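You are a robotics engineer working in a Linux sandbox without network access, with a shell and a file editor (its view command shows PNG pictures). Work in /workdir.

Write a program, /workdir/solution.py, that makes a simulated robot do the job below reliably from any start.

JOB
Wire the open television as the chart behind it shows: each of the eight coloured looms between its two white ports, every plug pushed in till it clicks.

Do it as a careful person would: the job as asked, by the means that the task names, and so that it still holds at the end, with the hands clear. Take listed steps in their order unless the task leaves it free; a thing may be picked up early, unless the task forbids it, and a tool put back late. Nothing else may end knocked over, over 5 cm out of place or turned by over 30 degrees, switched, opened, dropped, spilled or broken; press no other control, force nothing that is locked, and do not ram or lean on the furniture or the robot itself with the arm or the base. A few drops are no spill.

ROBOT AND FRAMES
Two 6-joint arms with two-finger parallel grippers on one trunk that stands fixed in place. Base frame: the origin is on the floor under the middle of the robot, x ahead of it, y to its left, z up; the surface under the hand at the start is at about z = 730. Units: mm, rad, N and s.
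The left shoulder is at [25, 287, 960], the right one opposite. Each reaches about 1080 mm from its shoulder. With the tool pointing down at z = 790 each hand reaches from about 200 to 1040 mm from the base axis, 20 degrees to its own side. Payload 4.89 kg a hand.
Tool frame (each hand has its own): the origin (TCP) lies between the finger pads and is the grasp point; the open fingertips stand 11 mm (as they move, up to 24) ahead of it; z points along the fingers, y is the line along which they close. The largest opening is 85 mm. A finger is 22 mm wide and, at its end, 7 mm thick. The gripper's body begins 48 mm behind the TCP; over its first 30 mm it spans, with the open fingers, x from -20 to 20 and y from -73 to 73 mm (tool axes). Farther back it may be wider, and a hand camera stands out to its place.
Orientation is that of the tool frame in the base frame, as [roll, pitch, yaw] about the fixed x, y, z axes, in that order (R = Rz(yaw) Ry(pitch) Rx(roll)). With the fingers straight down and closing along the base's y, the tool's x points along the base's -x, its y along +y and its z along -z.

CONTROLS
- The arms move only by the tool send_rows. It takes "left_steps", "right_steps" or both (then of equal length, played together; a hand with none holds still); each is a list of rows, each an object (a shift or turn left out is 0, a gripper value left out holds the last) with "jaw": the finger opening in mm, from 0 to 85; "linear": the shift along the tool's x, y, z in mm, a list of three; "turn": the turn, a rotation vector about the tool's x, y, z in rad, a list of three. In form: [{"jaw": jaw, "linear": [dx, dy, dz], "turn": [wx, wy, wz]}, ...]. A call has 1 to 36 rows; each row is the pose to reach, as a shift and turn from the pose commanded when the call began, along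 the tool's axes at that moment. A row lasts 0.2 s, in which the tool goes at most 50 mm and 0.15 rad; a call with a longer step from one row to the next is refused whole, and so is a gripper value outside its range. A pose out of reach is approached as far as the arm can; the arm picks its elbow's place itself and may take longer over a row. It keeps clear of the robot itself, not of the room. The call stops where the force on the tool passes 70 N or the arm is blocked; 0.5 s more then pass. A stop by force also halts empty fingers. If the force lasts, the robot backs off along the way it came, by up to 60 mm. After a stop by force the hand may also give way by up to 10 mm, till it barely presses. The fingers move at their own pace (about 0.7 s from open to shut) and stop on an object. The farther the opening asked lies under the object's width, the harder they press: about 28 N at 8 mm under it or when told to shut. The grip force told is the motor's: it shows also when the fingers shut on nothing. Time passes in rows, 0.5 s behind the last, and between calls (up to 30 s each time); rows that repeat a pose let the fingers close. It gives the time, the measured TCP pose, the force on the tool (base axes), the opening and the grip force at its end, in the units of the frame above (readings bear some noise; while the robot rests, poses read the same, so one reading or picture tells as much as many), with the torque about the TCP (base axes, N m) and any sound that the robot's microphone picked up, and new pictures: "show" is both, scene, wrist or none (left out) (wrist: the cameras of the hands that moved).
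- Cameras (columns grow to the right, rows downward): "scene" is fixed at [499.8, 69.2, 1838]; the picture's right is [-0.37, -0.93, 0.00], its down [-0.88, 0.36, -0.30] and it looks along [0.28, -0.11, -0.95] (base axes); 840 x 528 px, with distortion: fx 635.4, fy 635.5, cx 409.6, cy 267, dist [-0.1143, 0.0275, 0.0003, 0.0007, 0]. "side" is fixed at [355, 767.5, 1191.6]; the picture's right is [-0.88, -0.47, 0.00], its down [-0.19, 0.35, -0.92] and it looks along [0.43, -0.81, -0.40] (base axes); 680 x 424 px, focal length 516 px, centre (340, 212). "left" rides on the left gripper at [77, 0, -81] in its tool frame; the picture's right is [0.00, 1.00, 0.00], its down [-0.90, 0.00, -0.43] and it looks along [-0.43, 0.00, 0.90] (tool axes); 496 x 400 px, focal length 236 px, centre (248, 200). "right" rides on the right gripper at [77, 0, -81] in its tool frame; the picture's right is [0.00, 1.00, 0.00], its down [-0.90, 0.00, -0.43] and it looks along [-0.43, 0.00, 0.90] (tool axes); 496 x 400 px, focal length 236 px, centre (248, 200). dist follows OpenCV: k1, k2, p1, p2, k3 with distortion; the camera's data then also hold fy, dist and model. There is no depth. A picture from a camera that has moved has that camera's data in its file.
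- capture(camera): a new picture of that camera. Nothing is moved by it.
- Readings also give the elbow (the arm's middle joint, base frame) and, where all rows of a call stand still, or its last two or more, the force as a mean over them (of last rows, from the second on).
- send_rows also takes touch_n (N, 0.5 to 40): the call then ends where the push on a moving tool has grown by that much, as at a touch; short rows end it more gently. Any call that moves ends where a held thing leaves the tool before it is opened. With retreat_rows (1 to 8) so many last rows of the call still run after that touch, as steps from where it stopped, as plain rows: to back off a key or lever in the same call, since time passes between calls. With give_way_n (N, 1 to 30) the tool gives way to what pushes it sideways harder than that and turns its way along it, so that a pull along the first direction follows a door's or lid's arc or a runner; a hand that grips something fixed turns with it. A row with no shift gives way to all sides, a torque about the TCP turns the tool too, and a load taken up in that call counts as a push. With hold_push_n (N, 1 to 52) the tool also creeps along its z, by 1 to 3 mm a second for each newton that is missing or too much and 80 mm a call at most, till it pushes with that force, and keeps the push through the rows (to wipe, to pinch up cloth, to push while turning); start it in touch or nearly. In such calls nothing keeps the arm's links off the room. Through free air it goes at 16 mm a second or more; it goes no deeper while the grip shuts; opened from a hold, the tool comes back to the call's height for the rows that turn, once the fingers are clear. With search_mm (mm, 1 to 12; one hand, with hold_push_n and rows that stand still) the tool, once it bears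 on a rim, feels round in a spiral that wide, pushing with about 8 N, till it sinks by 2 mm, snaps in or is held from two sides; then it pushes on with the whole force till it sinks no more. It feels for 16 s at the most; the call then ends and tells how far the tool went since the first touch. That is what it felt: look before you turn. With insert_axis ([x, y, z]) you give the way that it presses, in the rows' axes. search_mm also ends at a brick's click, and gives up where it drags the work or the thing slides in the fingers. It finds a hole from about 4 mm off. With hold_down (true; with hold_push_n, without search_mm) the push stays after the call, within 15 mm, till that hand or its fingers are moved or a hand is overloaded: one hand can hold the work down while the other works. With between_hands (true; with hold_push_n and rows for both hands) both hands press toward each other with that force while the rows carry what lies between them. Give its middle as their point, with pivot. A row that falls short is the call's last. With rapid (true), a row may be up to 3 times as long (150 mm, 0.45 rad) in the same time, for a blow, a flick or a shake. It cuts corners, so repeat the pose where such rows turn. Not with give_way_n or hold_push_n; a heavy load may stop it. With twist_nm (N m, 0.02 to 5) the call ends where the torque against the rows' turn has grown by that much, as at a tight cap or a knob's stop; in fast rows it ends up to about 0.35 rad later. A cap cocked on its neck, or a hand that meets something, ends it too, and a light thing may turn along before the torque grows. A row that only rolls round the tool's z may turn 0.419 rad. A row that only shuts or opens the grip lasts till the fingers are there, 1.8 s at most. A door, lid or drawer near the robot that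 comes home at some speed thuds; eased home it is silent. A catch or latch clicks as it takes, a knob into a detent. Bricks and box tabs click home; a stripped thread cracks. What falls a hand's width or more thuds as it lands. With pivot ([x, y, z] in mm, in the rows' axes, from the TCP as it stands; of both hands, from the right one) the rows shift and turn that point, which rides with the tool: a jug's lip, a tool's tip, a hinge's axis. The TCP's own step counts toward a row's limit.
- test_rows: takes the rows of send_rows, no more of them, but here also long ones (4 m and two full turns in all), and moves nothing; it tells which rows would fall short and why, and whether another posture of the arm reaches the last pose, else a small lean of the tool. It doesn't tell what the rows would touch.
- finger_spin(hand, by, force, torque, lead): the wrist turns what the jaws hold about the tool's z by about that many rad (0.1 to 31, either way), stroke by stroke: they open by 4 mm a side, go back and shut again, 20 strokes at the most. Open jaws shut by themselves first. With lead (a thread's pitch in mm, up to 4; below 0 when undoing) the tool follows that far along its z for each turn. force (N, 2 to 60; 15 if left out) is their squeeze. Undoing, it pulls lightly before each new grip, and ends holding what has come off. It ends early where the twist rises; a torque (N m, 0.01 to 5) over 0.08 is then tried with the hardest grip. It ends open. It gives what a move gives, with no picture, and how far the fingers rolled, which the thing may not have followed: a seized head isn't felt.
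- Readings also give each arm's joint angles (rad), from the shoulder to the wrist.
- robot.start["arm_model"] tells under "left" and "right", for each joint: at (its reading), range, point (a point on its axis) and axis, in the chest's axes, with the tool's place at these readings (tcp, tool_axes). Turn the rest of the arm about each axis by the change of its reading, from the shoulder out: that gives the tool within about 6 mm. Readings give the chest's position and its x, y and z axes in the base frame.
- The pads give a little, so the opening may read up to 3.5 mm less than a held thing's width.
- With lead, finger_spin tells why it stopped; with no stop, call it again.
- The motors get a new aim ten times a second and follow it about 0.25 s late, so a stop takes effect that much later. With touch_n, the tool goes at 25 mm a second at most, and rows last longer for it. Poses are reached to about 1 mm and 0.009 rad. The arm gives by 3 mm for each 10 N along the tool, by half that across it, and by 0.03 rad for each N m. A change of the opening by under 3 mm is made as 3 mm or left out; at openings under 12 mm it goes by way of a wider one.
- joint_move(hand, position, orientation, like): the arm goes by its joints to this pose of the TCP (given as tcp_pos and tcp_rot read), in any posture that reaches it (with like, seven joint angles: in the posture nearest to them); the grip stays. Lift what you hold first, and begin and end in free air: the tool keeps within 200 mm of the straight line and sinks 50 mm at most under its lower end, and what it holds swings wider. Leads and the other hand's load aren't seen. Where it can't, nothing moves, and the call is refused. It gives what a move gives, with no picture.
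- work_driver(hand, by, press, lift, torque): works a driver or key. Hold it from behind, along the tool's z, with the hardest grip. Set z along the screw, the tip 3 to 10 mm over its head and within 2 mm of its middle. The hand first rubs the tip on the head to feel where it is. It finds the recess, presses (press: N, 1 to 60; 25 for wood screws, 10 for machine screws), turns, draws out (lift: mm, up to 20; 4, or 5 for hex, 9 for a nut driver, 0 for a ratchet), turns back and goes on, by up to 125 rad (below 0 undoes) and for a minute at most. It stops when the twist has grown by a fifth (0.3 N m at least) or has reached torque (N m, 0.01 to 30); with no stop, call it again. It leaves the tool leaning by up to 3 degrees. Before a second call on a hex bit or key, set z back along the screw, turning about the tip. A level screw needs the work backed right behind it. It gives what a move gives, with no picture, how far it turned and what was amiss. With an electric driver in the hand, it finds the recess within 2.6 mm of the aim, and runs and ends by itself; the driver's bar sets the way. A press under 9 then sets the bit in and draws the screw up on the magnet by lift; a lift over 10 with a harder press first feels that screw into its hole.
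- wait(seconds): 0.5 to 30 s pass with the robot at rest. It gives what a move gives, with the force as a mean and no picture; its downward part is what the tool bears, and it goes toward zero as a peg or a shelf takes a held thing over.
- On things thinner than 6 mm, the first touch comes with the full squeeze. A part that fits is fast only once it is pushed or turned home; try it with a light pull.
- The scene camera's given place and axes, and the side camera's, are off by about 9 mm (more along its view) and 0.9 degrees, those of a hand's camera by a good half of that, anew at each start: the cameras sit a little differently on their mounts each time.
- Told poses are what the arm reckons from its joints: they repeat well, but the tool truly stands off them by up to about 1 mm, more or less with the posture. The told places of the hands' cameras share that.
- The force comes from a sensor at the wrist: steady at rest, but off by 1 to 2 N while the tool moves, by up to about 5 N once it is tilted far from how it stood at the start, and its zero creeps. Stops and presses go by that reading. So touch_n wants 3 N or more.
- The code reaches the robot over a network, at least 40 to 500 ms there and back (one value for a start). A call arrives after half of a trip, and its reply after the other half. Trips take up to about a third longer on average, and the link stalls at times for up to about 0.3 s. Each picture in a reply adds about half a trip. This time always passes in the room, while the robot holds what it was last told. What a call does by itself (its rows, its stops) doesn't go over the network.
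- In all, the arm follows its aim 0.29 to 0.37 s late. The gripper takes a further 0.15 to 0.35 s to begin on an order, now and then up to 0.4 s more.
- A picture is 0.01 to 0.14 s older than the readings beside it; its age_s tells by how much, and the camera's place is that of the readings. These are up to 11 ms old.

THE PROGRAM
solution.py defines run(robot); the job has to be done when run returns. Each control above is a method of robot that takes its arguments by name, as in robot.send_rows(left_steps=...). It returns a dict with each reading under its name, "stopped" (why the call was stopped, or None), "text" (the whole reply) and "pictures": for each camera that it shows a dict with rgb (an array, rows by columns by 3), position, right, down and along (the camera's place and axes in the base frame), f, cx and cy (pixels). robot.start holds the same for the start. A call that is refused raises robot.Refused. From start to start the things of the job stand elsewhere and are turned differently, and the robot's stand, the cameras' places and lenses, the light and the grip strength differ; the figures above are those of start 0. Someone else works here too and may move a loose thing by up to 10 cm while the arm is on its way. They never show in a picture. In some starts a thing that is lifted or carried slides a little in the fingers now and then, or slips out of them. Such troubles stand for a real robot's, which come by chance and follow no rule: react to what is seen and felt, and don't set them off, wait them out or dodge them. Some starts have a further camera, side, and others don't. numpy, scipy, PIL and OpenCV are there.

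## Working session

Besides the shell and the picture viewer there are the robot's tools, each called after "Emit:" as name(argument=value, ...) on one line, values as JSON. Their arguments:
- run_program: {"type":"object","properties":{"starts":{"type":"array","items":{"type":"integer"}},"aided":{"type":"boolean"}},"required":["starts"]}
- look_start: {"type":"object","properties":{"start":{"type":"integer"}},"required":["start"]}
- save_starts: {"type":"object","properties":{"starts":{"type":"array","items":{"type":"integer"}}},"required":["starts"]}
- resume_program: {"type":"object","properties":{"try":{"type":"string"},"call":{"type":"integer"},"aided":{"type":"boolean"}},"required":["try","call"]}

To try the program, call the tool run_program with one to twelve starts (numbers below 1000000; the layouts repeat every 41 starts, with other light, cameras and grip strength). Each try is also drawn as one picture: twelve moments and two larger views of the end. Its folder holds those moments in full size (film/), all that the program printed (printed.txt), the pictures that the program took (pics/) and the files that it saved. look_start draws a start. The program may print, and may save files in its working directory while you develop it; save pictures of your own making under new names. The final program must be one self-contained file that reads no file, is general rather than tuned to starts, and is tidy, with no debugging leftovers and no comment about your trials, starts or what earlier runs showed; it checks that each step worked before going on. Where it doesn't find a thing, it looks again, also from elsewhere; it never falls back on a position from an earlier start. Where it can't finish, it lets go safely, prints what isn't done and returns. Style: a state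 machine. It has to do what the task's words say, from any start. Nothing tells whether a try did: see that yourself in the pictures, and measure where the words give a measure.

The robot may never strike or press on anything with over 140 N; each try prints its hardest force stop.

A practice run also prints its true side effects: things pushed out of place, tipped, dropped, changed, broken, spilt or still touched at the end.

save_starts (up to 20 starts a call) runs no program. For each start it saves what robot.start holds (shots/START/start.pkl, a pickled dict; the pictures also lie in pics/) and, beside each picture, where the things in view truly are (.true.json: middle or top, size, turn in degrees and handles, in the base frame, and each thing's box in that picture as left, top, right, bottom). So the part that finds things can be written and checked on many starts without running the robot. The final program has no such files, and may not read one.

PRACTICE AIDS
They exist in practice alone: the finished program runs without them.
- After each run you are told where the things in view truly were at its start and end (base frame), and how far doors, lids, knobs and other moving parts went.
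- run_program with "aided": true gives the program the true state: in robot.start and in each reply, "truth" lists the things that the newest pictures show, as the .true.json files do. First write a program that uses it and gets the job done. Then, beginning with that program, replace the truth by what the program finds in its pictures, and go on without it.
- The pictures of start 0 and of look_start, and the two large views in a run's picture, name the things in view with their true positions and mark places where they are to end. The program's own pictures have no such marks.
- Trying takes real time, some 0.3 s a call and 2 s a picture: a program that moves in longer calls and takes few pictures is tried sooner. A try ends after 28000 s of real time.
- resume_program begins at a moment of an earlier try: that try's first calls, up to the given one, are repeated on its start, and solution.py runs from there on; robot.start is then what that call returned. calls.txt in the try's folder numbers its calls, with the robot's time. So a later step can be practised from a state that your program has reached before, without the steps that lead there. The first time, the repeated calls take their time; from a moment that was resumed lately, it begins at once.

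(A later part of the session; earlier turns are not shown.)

View /workdir/runs/010_start0/film.png

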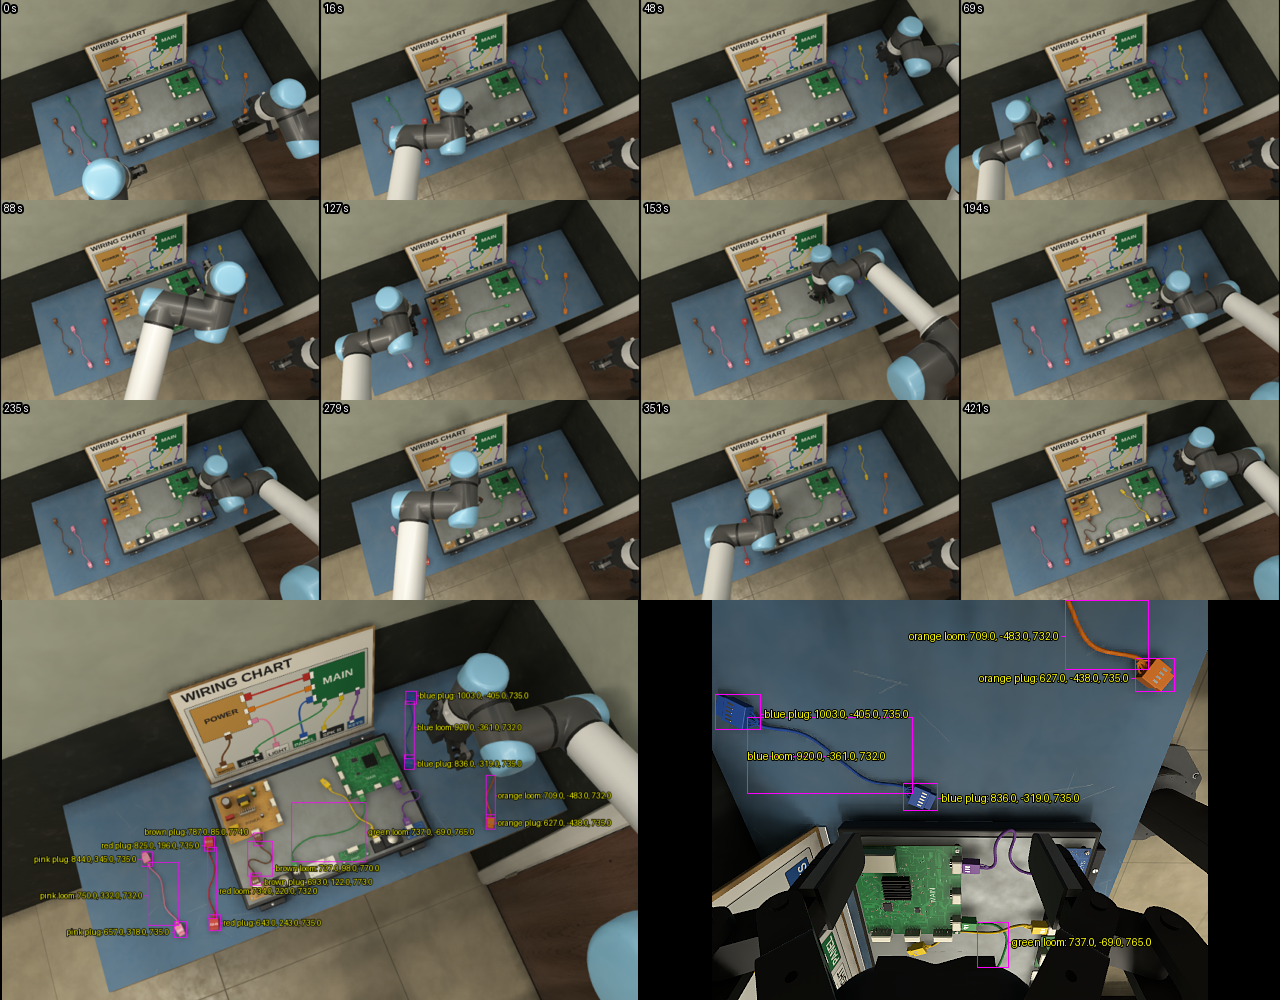

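```bash
cd /workdir/runs && awk -F'[][ ]' '$2>=176 && $2<=206' 010_start0/log.txt | cut -c1-210; echo ------; awk -F'[][ ]' '$2>=186 && $2<=191 || $2>=216' 010_start1/log.txt | cut -c1-210; grep -h "TRUE" 010_start*/log.txt | cut -c1-160
```

```text
[177 305s]     view 45 l [ -0.  -0. 890.]
[179 309s]     view 46 l [ 20. 410. 880.]
[181 311s]     view 47 l [ 19. 290. 880.]
[181 311s]     plugs orange[-158. -374.]1.7 orange[   8. -463.]1.7 yellow[  32. -368.]1.7 yellow[ 196. -411.]1.5 blue[ 219. -339.]1.3 red[-141.  308.]1.8 red[ 41. 261.]1.8 pink[ 60. 410.]1.9 pink[-126.  384.]1.
[181 311s] PLAN 5 
[181 311s]     plan brown l cord [-17.5 130.  762. ][-72.7   0.    0. ] tool[-73.  -0.   0.] jaw13 gc0.7 -> [-52. 131.] lay-73 c6.2
[181 311s] INSPECT 5 
[183 315s]     view 48 l [  4.  57. 827.]
[185 316s]     view 49 l [-24. 146. 818.]
[185 316s]     plan brown l cord [-17.3 130.  762. ][-73.2   0.    0. ] tool[-73.  -0.   0.] jaw13 gc0.7 -> [-52. 131.] lay-73 c6.2
[185 316s] GRASP 5 
[186 319s]     l 2  [-16.9 130.3 824.8] [-73.1  -0.1   0.1] F [ 0.3 -0.1  1. ] jaw 12.9  
[187 320s]     l 2  [-17.8 129.7 793.6] [-73.1  -0.1   0.1] F [ 1.4 -0.7  1. ] jaw 12.9  
[188 321s]     l 2 {'touch_n': 4} [-17.2 130.4 784.2] [-73.1   0.3  -0.2] F [ 1.2 -0.2  0.7] jaw 12.9  
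[189 323s]     l 4  [-17.3 130.4 784.3] [-73.1   0.3  -0.2] F [ 1.2 -0.2  0.8] jaw 2.3  
[189 323s] CARRY 5 
[190 327s]     l 7 {'touch_n': 9} [-52.2 131.2 785.9] [-73.1   0.3  -0.2] F [ 0.9 -0.3  1.2] jaw 2.3  
[190 327s] !! 190:CARRY>RELEASE(brown)
[190 327s] RELEASE 5 
[191 329s]     l 4  [-52.2 131.2 785.9] [-73.1   0.3  -0.2] F [ 0.9 -0.3  0.9] jaw 12.5  
[192 330s]     l 2  [-52.7 131.1 830.8] [-73.1   0.3  -0.1] F [ 0.9 -1.3  0.8] jaw 12.5  
[192 330s] SURVEY 5 ['pan', 'pan']
[194 333s]     view 50 l [  0.  -1. 890.]
[194 333s]     plugs orange[-158. -374.]1.7 orange[   8. -463.]1.7 yellow[  32. -368.]1.7 yellow[ 196. -411.]1.5 blue[ 219. -339.]1.3 pink[ 60. 410.]1.9 pink[-126.  384.]1.6 red[-141.  308.]1.8 red[ 42. 261.]1.
[194 333s] PLAN 5 
[194 333s]     plan brown l plug [-26.5  66.4 765. ][-83.1  -0.    0. ] tool[-83.   0.   0.] jaw30 gc0.8 -> POWER lay-83 c0.8
[194 333s] INSPECT 5 
[196 337s]     view 51 l [-18.  -9. 831.]
[198 339s]     view 52 l [-30.  82. 821.]
[198 339s]     measured ('[-26.9  66.4 765.4][-82.7  -0.5  -0.1]', np.float64(1.81), 'TRUE d[ 0.1 -0.1 -0.4] yaw-83.0 tilt90')
[198 339s]     plan brown l plug [-26.9  66.4 765.4][-82.7  -0.5  -0. ] tool[-83.   0.  -0.] jaw30 gc0.8 -> POWER lay-83 c0.8
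[198 339s] GRASP 5 
[199 341s]     l 2  [-27.6  75.5 827.9] [-82.9   0.4  -0. ] F [0.8 0.  0.7] jaw 30.0  
[200 342s]     l 2  [-27.6  75.1 798.3] [-82.9   0.4   0.1] F [ 0.6 -0.3  0.5] jaw 30.0  
[201 344s]     l 2 {'touch_n': 4} [-28.9  74.9 788. ] [-82.5   0.4  -0. ] F [ 1.2 -1.   0.8] jaw 30.0  
[202 345s]     l 4  [-28.8  75.  788.1] [-82.4   0.9  -0.2] F [ 1.  -0.9  1.2] jaw 16.8  
[203 345s]     view 53 l [-29.  75. 788.]
[203 345s]     held 0.5 [ 0.09 -0.05  0.18  0.18 -0.84  0.27] 0.69 TRUE d[-0.   0.1 -0.6] yaw-83.0 tilt90
[203 345s]     held 3 [-0.01 -0.06  0.31  0.17 -1.06  0.29] 0.69 TRUE d[-0.   0.  -0.7] yaw-83.0 tilt90
[203 345s] CARRY 5 
[204 351s]     l 17 {'touch_n': 9} [-15.9 150.1 810.6] [-0.3 -0.6 -0. ] F [ 0.6 -0.6  0.9] jaw 17.2  
[204 351s] ALIGN 5 
[205 351s]     view 54 l [-16. 150. 811.]
[205 351s]     held 0.5 [-0.06 -0.09 -0.01  0.08  0.04 -0.22] 0.5 TRUE d[ 0.7  0.4 -0.8] yaw-1.0 tilt88
[205 351s]     held 3 [-1.09 -0.08  1.09  0.11  0.74 -0.31] 0.49 TRUE d[ 1.7  0.4 -2. ] yaw-1.0 tilt88
[205 351s]     register [-0.    0.01  0.28 -0.    0.02 -0.02] 18 0.89
[206 353s]     l 2 {'touch_n': 6} [-16.2 150.3 796.8] [ 0.1 -0.2 -0.2] F [1.5 0.  0.7] jaw 17.2  
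------
[186 343s]     l 2  [-16.6 129.6 823.6] [-72.9  -0.4  -0.4] F [-0.1  0.4  0. ] jaw 13.3  
[187 344s]     l 2  [-17.6 130.4 794.5] [-72.9   0.3   0.3] F [-0.5  0.2  0.2] jaw 13.3  
[188 346s]     l 2 {'touch_n': 4} [-16.9 129.3 784.2] [-73.4  -0.1  -0.3] F [-0.3 -0.1  0.7] jaw 13.3  
[189 348s]     l 4  [-16.9 129.3 784.2] [-73.4  -0.1  -0.3] F [-0.5  0.4  0.8] jaw 2.5  
[189 348s] CARRY 5 
[190 352s]     l 7 {'touch_n': 9} [-46.5 147.5 785.7] [-73.4  -0.1  -0.3] F [-0.3  0.4  0.9] jaw 2.5  
[190 352s] !! 190:CARRY>RELEASE(brown)
[190 352s] RELEASE 5 
[191 354s]     l 4  [-46.5 147.5 785.8] [-73.4  -0.1  -0.3] F [-0.5 -0.1  0.9] jaw 12.2  
[216 390s]     l 2  [ -4.9 149.6 838.4] [ 0.2 -0.   0.1] F [-0.4  0.1  0.1] jaw 25.9  
[216 390s] SURVEY 6 ['pan', 'pan']
[218 392s]     view 55 l [ -1.   0. 890.]
[218 392s]     plugs yellow[ -58. -509.]1.6 yellow[  89. -426.]1.5 orange[ -80. -416.]1.6 orange[  68. -304.]1.5 red[ 56. 278.]1.7 red[-128.  240.]1.7 blue[ 150. -295.]1.7 blue[ -37. -303.]1.2 pink[-46. 310.]1.
[218 392s] PLAN 6 
[218 392s]     plan yellow r plug [  88.8 -425.6  735. ][28.9 -0.   0. ] tool[ 26. -30.  -7.] jaw26 gc2.2 -> MAIN lay-93 c2.6
[218 392s] INSPECT 6 
[221 401s]     view 56 r [ 117. -351.  785.]
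[223 404s]     view 57 r [ 124. -409.  792.]
[223 404s]     measured ('[  88.9 -425.4  735.4][30.3 -2.2  6.2]', np.float64(1.85), '')
[223 404s]     plan yellow r plug [  88.9 -425.4  735.4][30.3 -2.2  0. ] tool[ 30. -28.   0.] jaw26 gc1.3 -> MAIN lay-93 c1.7
[223 404s] GRASP 6 
[224 408s]     r 5  [  86.9 -425.8  797.7] [ 30.3 -27.9   0.2] F [-0.6 -0.   0. ] jaw 25.2  
[225 409s]     r 2  [  86.1 -426.4  767.9] [ 30.1 -27.4  -0.3] F [-1.3 -0.6  0.1] jaw 25.2  
[226 410s]     r 2 {'touch_n': 4} [  86.5 -426.8  757.5] [ 30.3 -27.9   0.2] F [-0.6 -0.1 -0.1] jaw 25.2  
[227 412s]     r 4  [  86.5 -426.9  757.5] [ 30.3 -27.9   0.2] F [-0.7  0.3  0. ] jaw 13.3  
[228 412s]     view 58 r [  86. -427.  758.]
[228 412s]     held 0.5 [-0.01 -0.13 -0.05 -0.09  0.44 -0.47] 0.49 
[228 412s]     held 3 [-0.55 -0.08  1.47 -0.09  4.6  -0.74] 0.45 
[228 412s] CARRY 6 
[229 415s]     r 9  [   9.4 -471.2  898.3] [ 30.9 -29.6   0.1] F [-0.7 -0.2 -0.6] jaw 13.3  
[230 422s]     r 29  [-14.  -10.5 981. ] [-92.7 -29.7   0.1] F [ 0.4  0.1 -0.4] jaw 13.0  
[231 435s]     r 28 {'touch_n': 9} [  -9.6 -149.   810.1] [  0.9 -29.5   0.4] F [-0.7 -0.3 -0.4] jaw 13.0  
[231 435s] END seated 6 sim 435s real 488s cpu 35s 190:CARRY>RELEASE(brown)
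[155 263s]     measured ('[-39.3 452.  735.7][-170.     1.5    2. ]', np.float64(1.72), 'TRUE d[ 0.   0.2 -0.7] yaw190.0 tilt90')
[160 271s]     held 0.5 [ 0.09 -0.17 -0.53  0.27  0.25  0.65] 0.79 TRUE d[ 0.2 -0.2 -0.1] yaw190.0 tilt90
[160 271s]     held 3 [-0.49 -0.17 -1.33  0.24  0.86  0.67] 0.79 TRUE d[-0.4 -0.3  0.7] yaw190.0 tilt90
[164 291s]     held 0.5 [-0.19 -0.02 -0.07  0.11  0.3  -0.1 ] 0.68 TRUE d[-0.2  0.   0.1] yaw179.0 tilt92
[164 291s]     held 3 [-0.49 -0.01 -0.31  0.08  1.91 -0.1 ] 0.64 TRUE d[-0.5  0.   0.3] yaw179.0 tilt92
[198 339s]     measured ('[-26.9  66.4 765.4][-82.7  -0.5  -0.1]', np.float64(1.81), 'TRUE d[ 0.1 -0.1 -0.4] yaw-83.0 tilt90')
[203 345s]     held 0.5 [ 0.09 -0.05  0.18  0.18 -0.84  0.27] 0.69 TRUE d[-0.   0.1 -0.6] yaw-83.0 tilt90
[203 345s]     held 3 [-0.01 -0.06  0.31  0.17 -1.06  0.29] 0.69 TRUE d[-0.   0.  -0.7] yaw-83.0 tilt90
[205 351s]     held 0.5 [-0.06 -0.09 -0.01  0.08  0.04 -0.22] 0.5 TRUE d[ 0.7  0.4 -0.8] yaw-1.0 tilt88
[205 351s]     held 3 [-1.09 -0.08  1.09  0.11  0.74 -0.31] 0.49 TRUE d[ 1.7  0.4 -2. ] yaw-1.0 tilt88
[156 286s]     measured ('[-144.5  399.6  735. ][-160.3    1.3    0.9]', np.float64(1.81), 'TRUE d[-0.2  0.1  0.1] yaw200.0 tilt90')
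[161 294s]     held 0.5 [-0.02  0.13 -0.29 -0.11  0.17  0.01] 0.81 TRUE d[-0.2  0.3  0.3] yaw200.0 tilt90
[161 294s]     held 3 [-0.41  0.14 -0.84 -0.12  0.7   0.06] 0.83 TRUE d[-0.6  0.1  0.9] yaw200.0 tilt90
[165 314s]     held 0.5 [-0.07  0.04  0.12 -0.    0.62 -0.2 ] 0.66 TRUE d[0.2 0.4 0.5] yaw180.0 tilt91
[165 314s]     held 3 [ 0.03  0.05  0.59 -0.05  2.35 -0.25] 0.66 TRUE d[0.2 0.4 0. ] yaw180.0 tilt91
[198 364s]     measured ('[-21.1  77.5 765.3][-78.7   3.2  -0.4]', np.float64(1.76), 'TRUE d[ 0.5  0.2 -0.3] yaw-79.0 tilt86')
[203 372s]     held 0.5 [ 0.15 -0.06  0.1  -0.12  0.04 -0.14] 0.51 TRUE d[ 0.3  0.3 -0.4] yaw-79.0 tilt86
[203 372s]     held 3 [-0.04 -0.05  0.31 -0.12  0.16 -0.17] 0.51 TRUE d[ 0.3  0.1 -0.6] yaw-79.0 tilt86
[205 378s]     held 0.5 [-0.02 -0.17 -0.07  0.14  0.11 -0.03] 0.51 TRUE d[-0.2  0.4  0.3] yaw0.0 tilt89
[205 378s]     held 3 [ 0.44 -0.17 -0.58  0.13 -0.14 -0.06] 0.5 TRUE d[-0.6  0.4  0.9] yaw0.0 tilt89
```

```bash
cd /workdir; ls dev dev/parts; wc -l dev/parts/*; cat dev/mk.sh; cat dev/tail.py
```

```text
dev:
H.npy
ba.py
base.py
cal0.pkl
e1.py
e2.py
e3.py
e4.py
e5.py
e6.py
e7.py
gauge.py
he0.pkl
he1.pkl
lib.py
meas.py
mk.sh
model.pkl
mos.py
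parts
sub.py
t1.py
t10.py
t11.py
t12.py
t13.py
t14.py
t15.py
t16.py
t17.py
t2.py
t3.py
t4.py
t5.py
t6.py
t7.py
t8.py
t9.py
tail.py
tvs.npy
u.py

dev/parts:
p0.py
p1.py
p2.py
p3.py
p4.py
p5.py
p6.py
p7.py
p8.py
p9.py
   97 dev/parts/p0.py
  107 dev/parts/p1.py
  248 dev/parts/p2.py
  260 dev/parts/p3.py
  105 dev/parts/p4.py
  225 dev/parts/p5.py
  125 dev/parts/p6.py
  202 dev/parts/p7.py
  255 dev/parts/p8.py
  368 dev/parts/p9.py
 1992 total
#!/bin/bash
# mk.sh [extra python lines]
cd /workdir; cat dev/parts/p?.py dev/tail.py > solution.py; [ -n "$1" ] && echo "$1" >> solution.py
python -c "import ast;ast.parse(open('solution.py').read())"


# ======================= practice tail =======================
import pickle, time, traceback, copy
np.set_printoptions(suppress=True, precision=2, linewidth=200)
_LOG = open('log.txt', 'w'); _N = dict(call=0, view=0, t=0.0, state='')
def log(*a):
    print(f"[{_N['call']} {_N['t']:.0f}s]", *a, file=_LOG, flush=True)
def _rpy(T): return np.degrees(Rotation.from_matrix(T[:3, :3]).as_euler('ZYX'))
def _pose(T): return f'{T[:3,3].round(1)}{_rpy(T).round(1)}'
class _Spy:
    def __init__(s, robot): s.robot = robot; s.start = robot.start; s.Refused = robot.Refused; s.truth = []
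    def send_rows(s, **k):
        _N['call'] += 1; r = s.robot.send_rows(**k); _N['t'] = r['time']; s.last = r; return r
    def capture(s, **k):
        _N['call'] += 1; r = s.robot.capture(**k); s.truth = r.get('truth', []); return r
_send, _look = Hand.send, Hand.look
def _send2(h, rows, **o):
    f0 = h.force; ok = _send(h, rows, **o); r = h.robot.last
    if h.stopped or r.get('heard') or _N['state'] in ('INSERT', 'GRASP', 'PUT_DOWN', 'ALIGN', 'CARRY', 'RELEASE'):
        c = h.coordinates(h.tool)
        log('   ', h.side[0], len(rows), o or '', c[:3].round(1), np.degrees(c[3:]).round(1), 'F', h.force.round(1), 'jaw', h.jaw, r.get('heard') or '', (h.stopped or '')[:150])
    return ok
def _look2(h):
    v = _look(h); _N['view'] += 1
    pickle.dump(dict(side=h.side, rgb=np.uint8(v.rgb), lens=v.lens, tool=v.tool_in_base, jaw=v.jaw, truth=h.robot.truth), open('v%03d_%s.pkl' % (_N['view'], _N['state']), 'wb'))
    if _N['state'] not in ('CALIBRATE',): log('    view', _N['view'], h.side[0], v.tool[:3, 3].round())
    return v
Hand.send, Hand.look = _send2, _look2
def _wrap(name, show):
    f = globals()[name]
    def g(*a, **k):
        r = f(*a, **k); show(r, *a, **k); return r
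    globals()[name] = g
def _truth(h, loom, P):
    ts = [t for t in h.robot.truth if t['name'] == loom.name + ' plug']
    if not ts: return ''
    t = min(ts, key=lambda t: norm(apply(h.base_to_tv, t['centre']) - P[:3, 3]))
    return f"TRUE d{(apply(h.base_to_tv, t['centre']) - P[:3, 3]).round(1)} yaw{t.get('yaw', 0) + 90} tilt{t.get('tilt')}"
_wrap('measure_plug', lambda r, pics, loom, near: log('    measured', r and (_pose(r.frame), round(r.score, 2), _truth(pics[0].view.hand, loom, r.frame))))
def _held(r, pics, loom, guess, slack, reaches=(), held=False):
    if held: log('    held', slack[0], difference(guess, r[0]) * (1, 1, 1, 57, 57, 57), round(r[1], 2), _truth(pics[0].view.hand, loom, r[0]))
_wrap('fit_plug', _held)
_wrap('register', lambda r, v, *a: _N['state'] == 'ALIGN' and log('    register', difference(np.eye(4), v.correction) * (1, 1, 1, 57, 57, 57), r.sought, round(r.share_met(inv(v.camera)), 2)))
_wrap('calibrate', lambda r, *a: log('    miss', round(r, 2)))
def _desc(p):
    if p is None: return None
    g = p.grip; c = g.hand.coordinates(g.tool); e = p.legs[-1].frames
    return f"{g.loom.name} {g.hand.side[0]} {'plug' if g.plug else 'cord'} {_pose(g.piece)} tool{np.degrees(c[3:]).round()} jaw{g.jaw:.0f} gc{g.cost:.1f} -> {p.port.name if p.port else e[-1][:2,3].round()} lay{np.degrees(yaw_of(e[1])):.0f} c{p.cost:.1f}"
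_Spy.__reduce__ = lambda s: (dict, ())
def _snapshot(w, state):
    L = w.layout
    d = dict(hands=[{k: v for k, v in vars(h).items() if k != 'robot'} for h in w.hands], hand=w.hands.index(w.hand), labels=np.int8(L.labels),
             seated=[(i, j) for i, l in enumerate(LOOMS) for j, p in enumerate(l.ports) if p in L.seated], plugs=[(LOOMS.index(p.loom), p.frame, p.score) for p in L.plugs],
             plain={k: copy.deepcopy(v) for k, v in vars(w).items() if isinstance(v, (int, float, list, bool)) and k != 'hands'},
             counters={k: {LOOMS.index(l): n for l, n in v.items()} for k, v in vars(w).items() if isinstance(v, Counter)}, state=state.name, n=dict(_N))
    import zlib
    open('s%04d_%s.pk' % (_N['call'], state.name), 'wb').write(zlib.compress(pickle.dumps(d)))
def _restore(path, robot):
    import zlib
    d = pickle.loads(zlib.decompress(open(path, 'rb').read())); w = Wiring.__new__(Wiring); w.hands = []
    for v in d['hands']:
        h = Hand.__new__(Hand); vars(h).update(v); h.robot = robot; w.hands.append(h)
    w.hand = w.hands[d['hand']]; L = w.layout = Layout(); L.labels = d['labels'].astype(int)
    L.seated = {LOOMS[i].ports[j] for i, j in d['seated']}; L.plugs = [Plug(LOOMS[i], f, s) for i, f, s in d['plugs']]
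    w.plan_made = None; vars(w).update(d['plain'])
    for k, v in d['counters'].items(): setattr(w, k, Counter({LOOMS[i]: n for i, n in v.items()}))
    _N.update(d['n']); return w, State[d['state']]
RESUME = None; STOP = lambda w, state: False; HOOK = None
def run(robot):
    robot = _Spy(robot); t0 = time.time(); cpu = time.process_time(); notes = []
    w, state = _restore(RESUME, robot) if RESUME else (Wiring(robot), State.FIND_SET)
    try:
        while state and not STOP(w, state):
            if state in (State.SURVEY, State.PLAN, State.VERIFY): _snapshot(w, state)
            _N['state'] = state.name; log(state.name, len(w.layout.seated), w.stale if state is State.SURVEY else '')
            new = (HOOK and HOOK(w, state)) or w.step(state)
            if state is State.CALIBRATE: pickle.dump((w.hands[0].base_to_tv, [(h.mount, h.gain) for h in w.hands]), open('cal.pkl', 'wb'))
            if state is State.SURVEY: log('    plugs', ' '.join(f'{p.loom.name}{p.frame[:2,3].round()}{p.score:.1f}' for p in w.layout.plugs))
            if state in (State.PLAN, State.INSPECT) and new in (State.INSPECT, State.GRASP): log('    plan', _desc(w.plan_made))
            usual = dict(FIND_SET='CALIBRATE', CALIBRATE='SURVEY', SURVEY='PLAN', PLAN='INSPECT VERIFY', INSPECT='GRASP', GRASP='CARRY', CARRY='ALIGN', ALIGN='INSERT', INSERT='RELEASE', PUT_DOWN='RELEASE', RELEASE='SURVEY', VERIFY='FINISH')
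            if new and new.name not in usual.get(state.name, new.name):
                notes.append(f"{_N['call']}:{state.name}>{new.name}({w.plan_made.grip.loom.name if w.plan_made else ''})"); log('!!', notes[-1])
            state = new
    except Exception:
        log(traceback.format_exc()); print(traceback.format_exc()[-900:])
    s = f"seated {len(w.layout.seated)} sim {_N['t']:.0f}s real {time.time()-t0:.0f}s cpu {time.process_time()-cpu:.0f}s " + ' '.join(notes)
    log('END', s); print(s[:900])
```

```bash
cd /workdir; cat dev/parts/p0.py dev/parts/p1.py dev/parts/p2.py
```

```text
"""Wire the open television: eight coloured looms, sixteen plugs.

The hand cameras are calibrated against the television itself.  From then on
a state machine surveys the looms, plans one plug at a time, picks it up,
carries it to its port and pushes it in till it clicks.

Lengths are in mm, angles in rad, forces in N.  A frame is a 4 x 4 matrix.
Unless a name says otherwise, places are given in the television's frame: its
origin is on the floor under the set's middle, x points at the chart, y left.
"""
import itertools
from collections import Counter
from dataclasses import dataclass, field
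from enum import Enum, auto
from functools import lru_cache, partial

import cv2
import numpy as np
from numpy.linalg import inv, norm
from scipy import ndimage, sparse
from scipy.optimize import least_squares
from scipy.sparse.csgraph import dijkstra
from scipy.spatial.distance import cdist
from scipy.spatial.transform import Rotation

# ---------------------------------------------------------------- geometry

UP = np.array([0.0, 0.0, 1.0])
FINGERS_DOWN = np.diag([-1.0, 1.0, -1.0])


def frame(position=(0, 0, 0), yaw=0.0, pitch=0.0, roll=0.0):
    result = np.eye(4)
    result[:3, :3] = Rotation.from_euler("ZYX", [yaw, pitch, roll]).as_matrix()
    result[:3, 3] = position
    return result


def nudge(step):
    """The frame for a shift and a rotation vector, six numbers in all."""
    result = frame(step[:3])
    result[:3, :3] = Rotation.from_rotvec(step[3:]).as_matrix()
    return result


def difference(start, end):
    """The nudge, along the axes of one frame, that leads to another."""
    step = inv(start) @ end
    return np.r_[step[:3, 3], Rotation.from_matrix(step[:3, :3]).as_rotvec()]


def apply(transform, points):
    return np.asarray(points) @ transform[:3, :3].T + transform[:3, 3]


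def shifted(transform, shift):
    result = transform.copy()
    result[:3, 3] += shift
    return result


def heading(angle):
    return np.array([np.cos(angle), np.sin(angle), 0.0])


def yaw_of(transform):
    return np.arctan2(transform[1, 0], transform[0, 0])


def pitch_of(transform):
    return -np.arcsin(np.clip(transform[2, 0], -1, 1))


def bearing_of(vector):
    return np.arctan2(vector[1], vector[0])


def distance(one, other):
    """How far two frames lie apart, seen from above."""
    return norm(one[:2, 3] - other[:2, 3])


def wrap(angle):
    return (angle + np.pi) % (2 * np.pi) - np.pi


def tool_frame(position, yaw=0.0, lean=0.0, roll=0.0):
    """Fingers down.  The camera looks toward yaw; a lean points them there."""
    result = frame(position, yaw, -lean, roll)
    result[:3, :3] = result[:3, :3] @ FINGERS_DOWN
    return result


def box_corners(xs, ys, zs):
    return np.array(list(itertools.product(xs, ys, zs)), float)


# ------------------------------------------------------- the things at hand

BENCH, PAN, BOARD, PORT_AXIS, PORT_TOP = 730.0, 760.0, 768.0, 773.6, 779.0
PORT_DEPTH = 10.3

# A plug's frame: origin in its middle, x toward its nose, z across its faces.
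PLUG_REAR, PLUG_SHOULDER, PLUG_NOSE = -12.5, 5.5, 12.5
PLUG_HALF, NOSE_HALF = 5.0, 2.8
CORD = 4.0

LEFTWARD, RIGHTWARD, AWAY, TOWARD = np.pi / 2, -np.pi / 2, 0.0, np.pi


@dataclass(frozen=True)
class Port:
    """The middle of a port's mouth and the way in which its plug goes in."""
    name: str
    x: float
    y: float
    inward: float

    def seat(self, short_by=0.0):
        """The frame of a plug that is home, or that far short of it."""
        back = (PLUG_SHOULDER + short_by) * heading(self.inward)
        return frame(np.array([self.x, self.y, PORT_AXIS]) - back, self.inward)


@dataclass(frozen=True)
class Loom:
    """The span lies between the middles of the two plugs."""
    name: str
    colour: tuple
    width: float
    pins: int
    span: float
    ports: tuple


# The wiring that the chart shows, in the order in which it is best done.
LOOMS = (
    Loom("green", (45, 114, 62), 12.5, 3, 265,
         (Port("SPK L", -97, 96, TOWARD), Port("MAIN", 9, -104.3, AWAY))),
    Loom("purple", (85, 53, 110), 12.5, 3, 170,
         (Port("KEYS", -97, -176.1, TOWARD), Port("MAIN", 9, -194.1, AWAY))),
    Loom("brown", (111, 74, 52), 17, 4, 168,
         (Port("SWITCH", -97, 187.1, TOWARD), Port("POWER", 9, 150, AWAY))),
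    Loom("yellow", (148, 122, 20), 12.5, 3, 170,
         (Port("SPK R", -97, -96.3, TOWARD), Port("MAIN", 9, -149.1, AWAY))),
    Loom("red", (168, 52, 48), 22, 5, 188,
         (Port("POWER", 107, 85, LEFTWARD), Port("MAIN", 107, -75, RIGHTWARD))),
    Loom("orange", (172, 94, 34), 17, 4, 188,
         (Port("POWER", 65, 85, LEFTWARD), Port("MAIN", 69, -75, RIGHTWARD))),
    Loom("pink", (210, 122, 157), 17, 4, 188,
         (Port("LIGHT", -97, 40.2, TOWARD), Port("POWER", 25, 85, LEFTWARD))),
    Loom("blue", (42, 66, 135), 22, 5, 188,
         (Port("PANEL", -97, -37.2, TOWARD), Port("MAIN", 31, -75, RIGHTWARD))),
)

# Rectangles as x from, x to, y from, y to.
CASE, PAN_AREA = (-139, 139, -226, 226), (-132, 132, -219, 219)
BOARDS = {
    "POWER": (9, 127, 85, 212), "MAIN": (9, 127, -212, -75),
    "SWITCH": (-127, -97, 162, 212), "SPK L": (-127, -97, 81, 153),
    "LIGHT": (-127, -97, 7.8, 72), "PANEL": (-127, -97, -70, -4.2),
    "SPK R": (-127, -97, -153, -81), "KEYS": (-127, -97, -211.8, -162.2),
}
# Brackets, the chart's foot and the parts on the boards, with their heights.
FITTINGS = (
    ((-155, -139, 138, 202), 756), ((-155, -139, -202, -138), 756),
    ((139, 170, -222, 222), 756),
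    ((32, 124, 110, 208), 800), ((62, 104, -182, -140), 786),
    ((76, 127, -212, -185), 782), ((-127, -97, 108, 153), 784),
    ((-127, -97, -153, -108), 784),
)
CHART_FOOT, CHART_SLOPE, CHART_HALF, CHART_TOP = 160.0, 0.28, 222.0, 1040.0
BENCH_AREA = (-190, 258, -575, 575)
BACK_WALL, RIGHT_WALL = 258.0, -585.0


def within(rectangle, x, y, margin=0.0):
    x0, x1, y0, y1 = rectangle
    return ((x > x0 - margin) & (x < x1 + margin)
            & (y > y0 - margin) & (y < y1 + margin))


def solids():
    """The boxes that stand on the bench or the pan, each as a rectangle and
    the heights of its foot and its top."""
    for rectangle in BOARDS.values():
        yield rectangle, BOARD - 2, BOARD
    for rectangle, top in FITTINGS:
        yield rectangle, BOARD if top > PAN else BENCH, top
    for loom in LOOMS:
        half = loom.width / 2 + 1.3
        for port in loom.ports:
            corners = apply(frame((port.x, port.y, 0), port.inward),
                            [(0, -half, 0), (PORT_DEPTH, half, 0)])
            yield np.sort(corners, axis=0).T[:2].ravel(), BOARD, PORT_TOP


SOLIDS = tuple(solids())


def floor_height(x, y):
    return np.where(within(CASE, x, y), PAN, BENCH)


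# ------------------------------------------------------------------- hands

JAW_OPEN = 85.0
WRIST_TURN_LIMIT = 2.98


def fingertip(jaw):
    """How far the fingertips stand ahead of the TCP."""
    return float(np.interp(jaw, [22, 30, 40, 50, 60, 85],
                           [24, 23.5, 22.4, 20.8, 18.7, 11]))


def finger_pieces(jaw):
    """Both fingers as convex sets of corners in the tool's frame."""
    inner, tip = jaw / 2, fingertip(jaw)
    sections = ((tip, 11, inner, inner + 7),
                (tip - 19, 11, inner, inner + 8.5),
                (tip - 37, 12, inner, inner + 14),
                (tip - 46, 16, inner, inner + 29),
                (-62, 20, inner * 0.6, max(inner + 29, 62)))
    for side in (-1, 1):
        rings = [box_corners((-half, half), (side * near, side * far), (z,))
                 for z, half, near, far in sections]
        for lower, upper in zip(rings, rings[1:]):
            yield np.vstack([lower, upper])


def sample(image, pixels, blend=cv2.INTER_LINEAR):
    """An image's values at a grid of pixels; zero outside it."""
    return cv2.remap(image, np.float32(pixels), None, blend)


@dataclass
class View:
    """A picture from a hand's camera."""
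    hand: "Hand"
    rgb: np.ndarray
    lens: tuple
    tool_in_base: np.ndarray
    jaw: float
    correction: np.ndarray = field(default_factory=lambda: np.eye(4))

    def __post_init__(self):
        """Mask what the fingers leave in sight."""
        self.clear = np.zeros(self.rgb.shape[:2], np.uint8)
        self.clear[2:-2, 2:-2] = 255
        for piece in finger_pieces(self.jaw):
            self.paint(self.clear, apply(inv(self.hand.mount), piece), 0)

    @property
    def tool(self):
        return self.hand.base_to_tv @ self.tool_in_base @ self.correction

    @property
    def camera(self):
        return self.tool @ self.hand.mount

    def pixels(self, points_in_camera):
        """Column and row, with the first pixel's middle at 0, 0."""
        f, cx, cy = self.lens
        depth = np.maximum(points_in_camera[..., 2:], 1.0)
        return f * points_in_camera[..., :2] / depth + (cx - 0.5, cy - 0.5)

    def project(self, points):
        return self.pixels(apply(inv(self.camera), points))

    def locate(self, column, row, height):
        """The points at this height that these pixels show."""
        f, cx, cy = self.lens
        camera = self.camera
        rays = np.stack(np.broadcast_arrays(column + 0.5 - cx, row + 0.5 - cy, f),
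                        axis=-1) @ camera[:3, :3].T
        lengths = (height - camera[2, 3]) / np.minimum(rays[..., 2], -1.0)
        return camera[:3, 3] + rays * lengths[..., None]

    def scale(self, points):
        """Pixels to the millimetre."""
        depth = apply(inv(self.camera), points)[..., 2]
        return self.lens[0] / np.maximum(depth, 1.0)

    def paint(self, image, corners, value):
        """Fill the outline of a convex body given in the camera's frame."""
        ahead = corners[:, 2] > 5
        cuts = [a + (b - a) * (5 - a[2]) / (b[2] - a[2])
                for a in corners[ahead] for b in corners[~ahead]]
        if ahead.any():
            outline = self.pixels(np.vstack([corners[ahead], *cuts]))
            cv2.fillConvexPoly(image, cv2.convexHull(np.int32(outline * 8)),
                               value, shift=3)

    def cover(self, corners):
        """Mark what a convex body hides as out of sight."""
        self.paint(self.clear, apply(inv(self.camera), corners), 0)

    def read(self, image, points, blend=cv2.INTER_LINEAR):
        """What an image of this view holds where the points appear."""
        spots = self.project(points)
        if spots.ndim == 3:
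            return sample(image, spots, blend)
        return sample(image, spots[None], blend)[0]

    def shows(self, points):
        return self.read(self.clear, points) > 250


class Hand:
    """One arm with its gripper and camera."""

    def __init__(self, robot, side):
        self.robot, self.side = robot, side
        self.sign = 1 if side == "left" else -1
        self.base_to_tv = np.eye(4)
        self.gain = np.ones(3, np.float32)
        self.heard = ""
        self.note(robot.start)
        self.rest_force = self.force
        picture = robot.start["pictures"][side]
        camera = frame(picture["position"])
        axes = [picture[name] for name in ("right", "down", "along")]
        camera[:3, :3] = Rotation.from_matrix(np.transpose(axes)).as_matrix()
        self.mount = self.told_mount = inv(self.tool_in_base) @ camera
        self.measure_links(robot.start)

    def measure_links(self, start):
        model = start["arm_model"][self.side]
        points, across = np.array(model["point"]), np.array(model["axis"][1])
        flat = points - np.outer(points @ across, across)
        self.shoulder = points[0] + start["chest position"]
        self.arm_length = norm(flat[3] - flat[1]) + norm(flat[4] - flat[3])
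        self.wrist_offset = abs((points[6] - points[0]) @ across)
        to_tcp = np.array(model["tcp"]) - points[5]
        self.wrist_length = abs(to_tcp @ model["axis"][5])
        self.hand_length = abs(to_tcp @ model["axis"][6])

    def note(self, reply):
        roll, pitch, yaw = reply[self.side + "_tcp_rot"]
        self.tool_in_base = frame(reply[self.side + "_tcp_pos"], yaw, pitch, roll)
        self.jaw = reply[self.side + "_gripper_width"]
        self.force = self.base_to_tv[:3, :3] @ reply[self.side + "_contact_force"]
        self.stopped = reply["stopped"]
        self.heard += str(reply.get("heard", ""))

    @property
    def tool(self):
        return self.base_to_tv @ self.tool_in_base

    @property
    def load(self):
        return self.force - self.rest_force

    def posture(self, tool):
        """For a tool frame: the reach to spare, the bearing of the arm's
        plane, the turn of the last joint and the middles of the wrist's
        three housings."""
        shoulder = apply(self.base_to_tv, self.shoulder)
        wrist = tool[:3, 3] - self.hand_length * tool[:3, 2] - shoulder
        sine = min(1.0, self.wrist_offset / np.hypot(wrist[0], wrist[1]))
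        bearing = np.arctan2(wrist[1], wrist[0]) + self.sign * np.arcsin(sine)
        across = heading(bearing + np.pi / 2)
        link = np.cross(tool[:3, 2], across)
        link /= norm(link)
        inner = wrist - self.wrist_length * link
        forearm_end = inner + self.sign * self.wrist_offset * across
        turn = np.arctan2(link @ -tool[:3, 1], link @ -tool[:3, 0])
        return (self.arm_length - norm(forearm_end), bearing, turn,
                shoulder + [wrist, inner, forearm_end])

    def reaches(self, tool, spare=4.0):
        slack, _, turn, _ = self.posture(tool)
        return slack >= spare and abs(turn) < WRIST_TURN_LIMIT

    def within_reach(self, tool):
        """The tool frame, drawn toward the shoulder as far as need be."""
        for _ in range(3):
            slack, bearing, _, _ = self.posture(tool)
            if slack < 2:
                tool = shifted(tool, (slack - 2) * heading(bearing))
        return tool

    def stretched(self, tool):
        """The tool frame, tilted toward the shoulder as far as need be."""
        axis = heading(self.posture(tool)[1] - np.pi / 2)
        for tilt in np.arange(0, 0.61, 0.1):
            tilted = tool.copy()
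            tilted[:3, :3] = Rotation.from_rotvec(tilt * axis).as_matrix() @ tool[:3, :3]
            if self.posture(tilted)[0] > 10:
                break
        return tilted

    def coordinates(self, tool):
        """Position, yaw, lean and roll; the yaw counts the wrist's turns."""
        _, bearing, turn, _ = self.posture(tool)
        upright = Rotation.from_matrix(tool[:3, :3] @ FINGERS_DOWN)
        yaw, pitch, roll = upright.as_euler("ZYX")
        yaw = bearing + turn + wrap(yaw - bearing - turn)
        return np.r_[tool[:3, 3], yaw, -pitch, roll]

    def path(self, waypoints, step=42.0):
        """The tool frames of the rows that lead through the waypoints."""
        stations = [self.coordinates(tool) for tool in waypoints]
        for start, end in zip(stations, stations[1:]):
            change = end - start
            count = max(norm(change[:3]) / step, norm(change[3:]) / 0.135, 1)
            for share in np.linspace(0, 1, int(np.ceil(count)) + 1)[1:]:
                now = start + share * change
                yield self.within_reach(tool_frame(now[:3], *now[3:]))

    def move(self, *waypoints, step=42.0, jaw=None, hold=0, **options):
        """Go through the waypoints; False if the robot stopped on the way."""
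        pending = list(self.path([self.tool, *waypoints], step))
        pending += [pending[-1]] * hold
        while pending:
            rows = []
            while pending and len(rows) < 36:
                change = difference(self.tool, pending[0])
                if rows and norm(change[3:]) > 2.9:
                    break
                pending.pop(0)
                rows.append({"linear": change[:3].tolist(),
                             "turn": change[3:].tolist()})
            if jaw is not None:
                rows[0]["jaw"] = float(jaw)
            if not self.send(rows, **options):
                return False
        return True

    def send(self, rows, **options):
        self.note(self.robot.send_rows(**{self.side + "_steps": rows}, **options))
        return not self.stopped

    def shift(self, vector, **options):
        """Shift the commanded pose, which differs from the measured one while
        the arm is under load."""
        linear = self.tool[:3, :3].T @ vector
        shares = np.linspace(0, 1, int(norm(vector) / 4) + 2)[1:]
        return self.send([{"linear": (share * linear).tolist()} for share in shares],
                         **options)

    def set_jaw(self, jaw):
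        self.send([{"jaw": float(jaw)}] * 4)

    def look(self):
        picture = self.robot.capture(camera=self.side)["pictures"][self.side]
        return View(self, np.float32(picture["rgb"]),
                    (picture["f"], picture["cx"], picture["cy"]),
                    self.tool_in_base, self.jaw)
```

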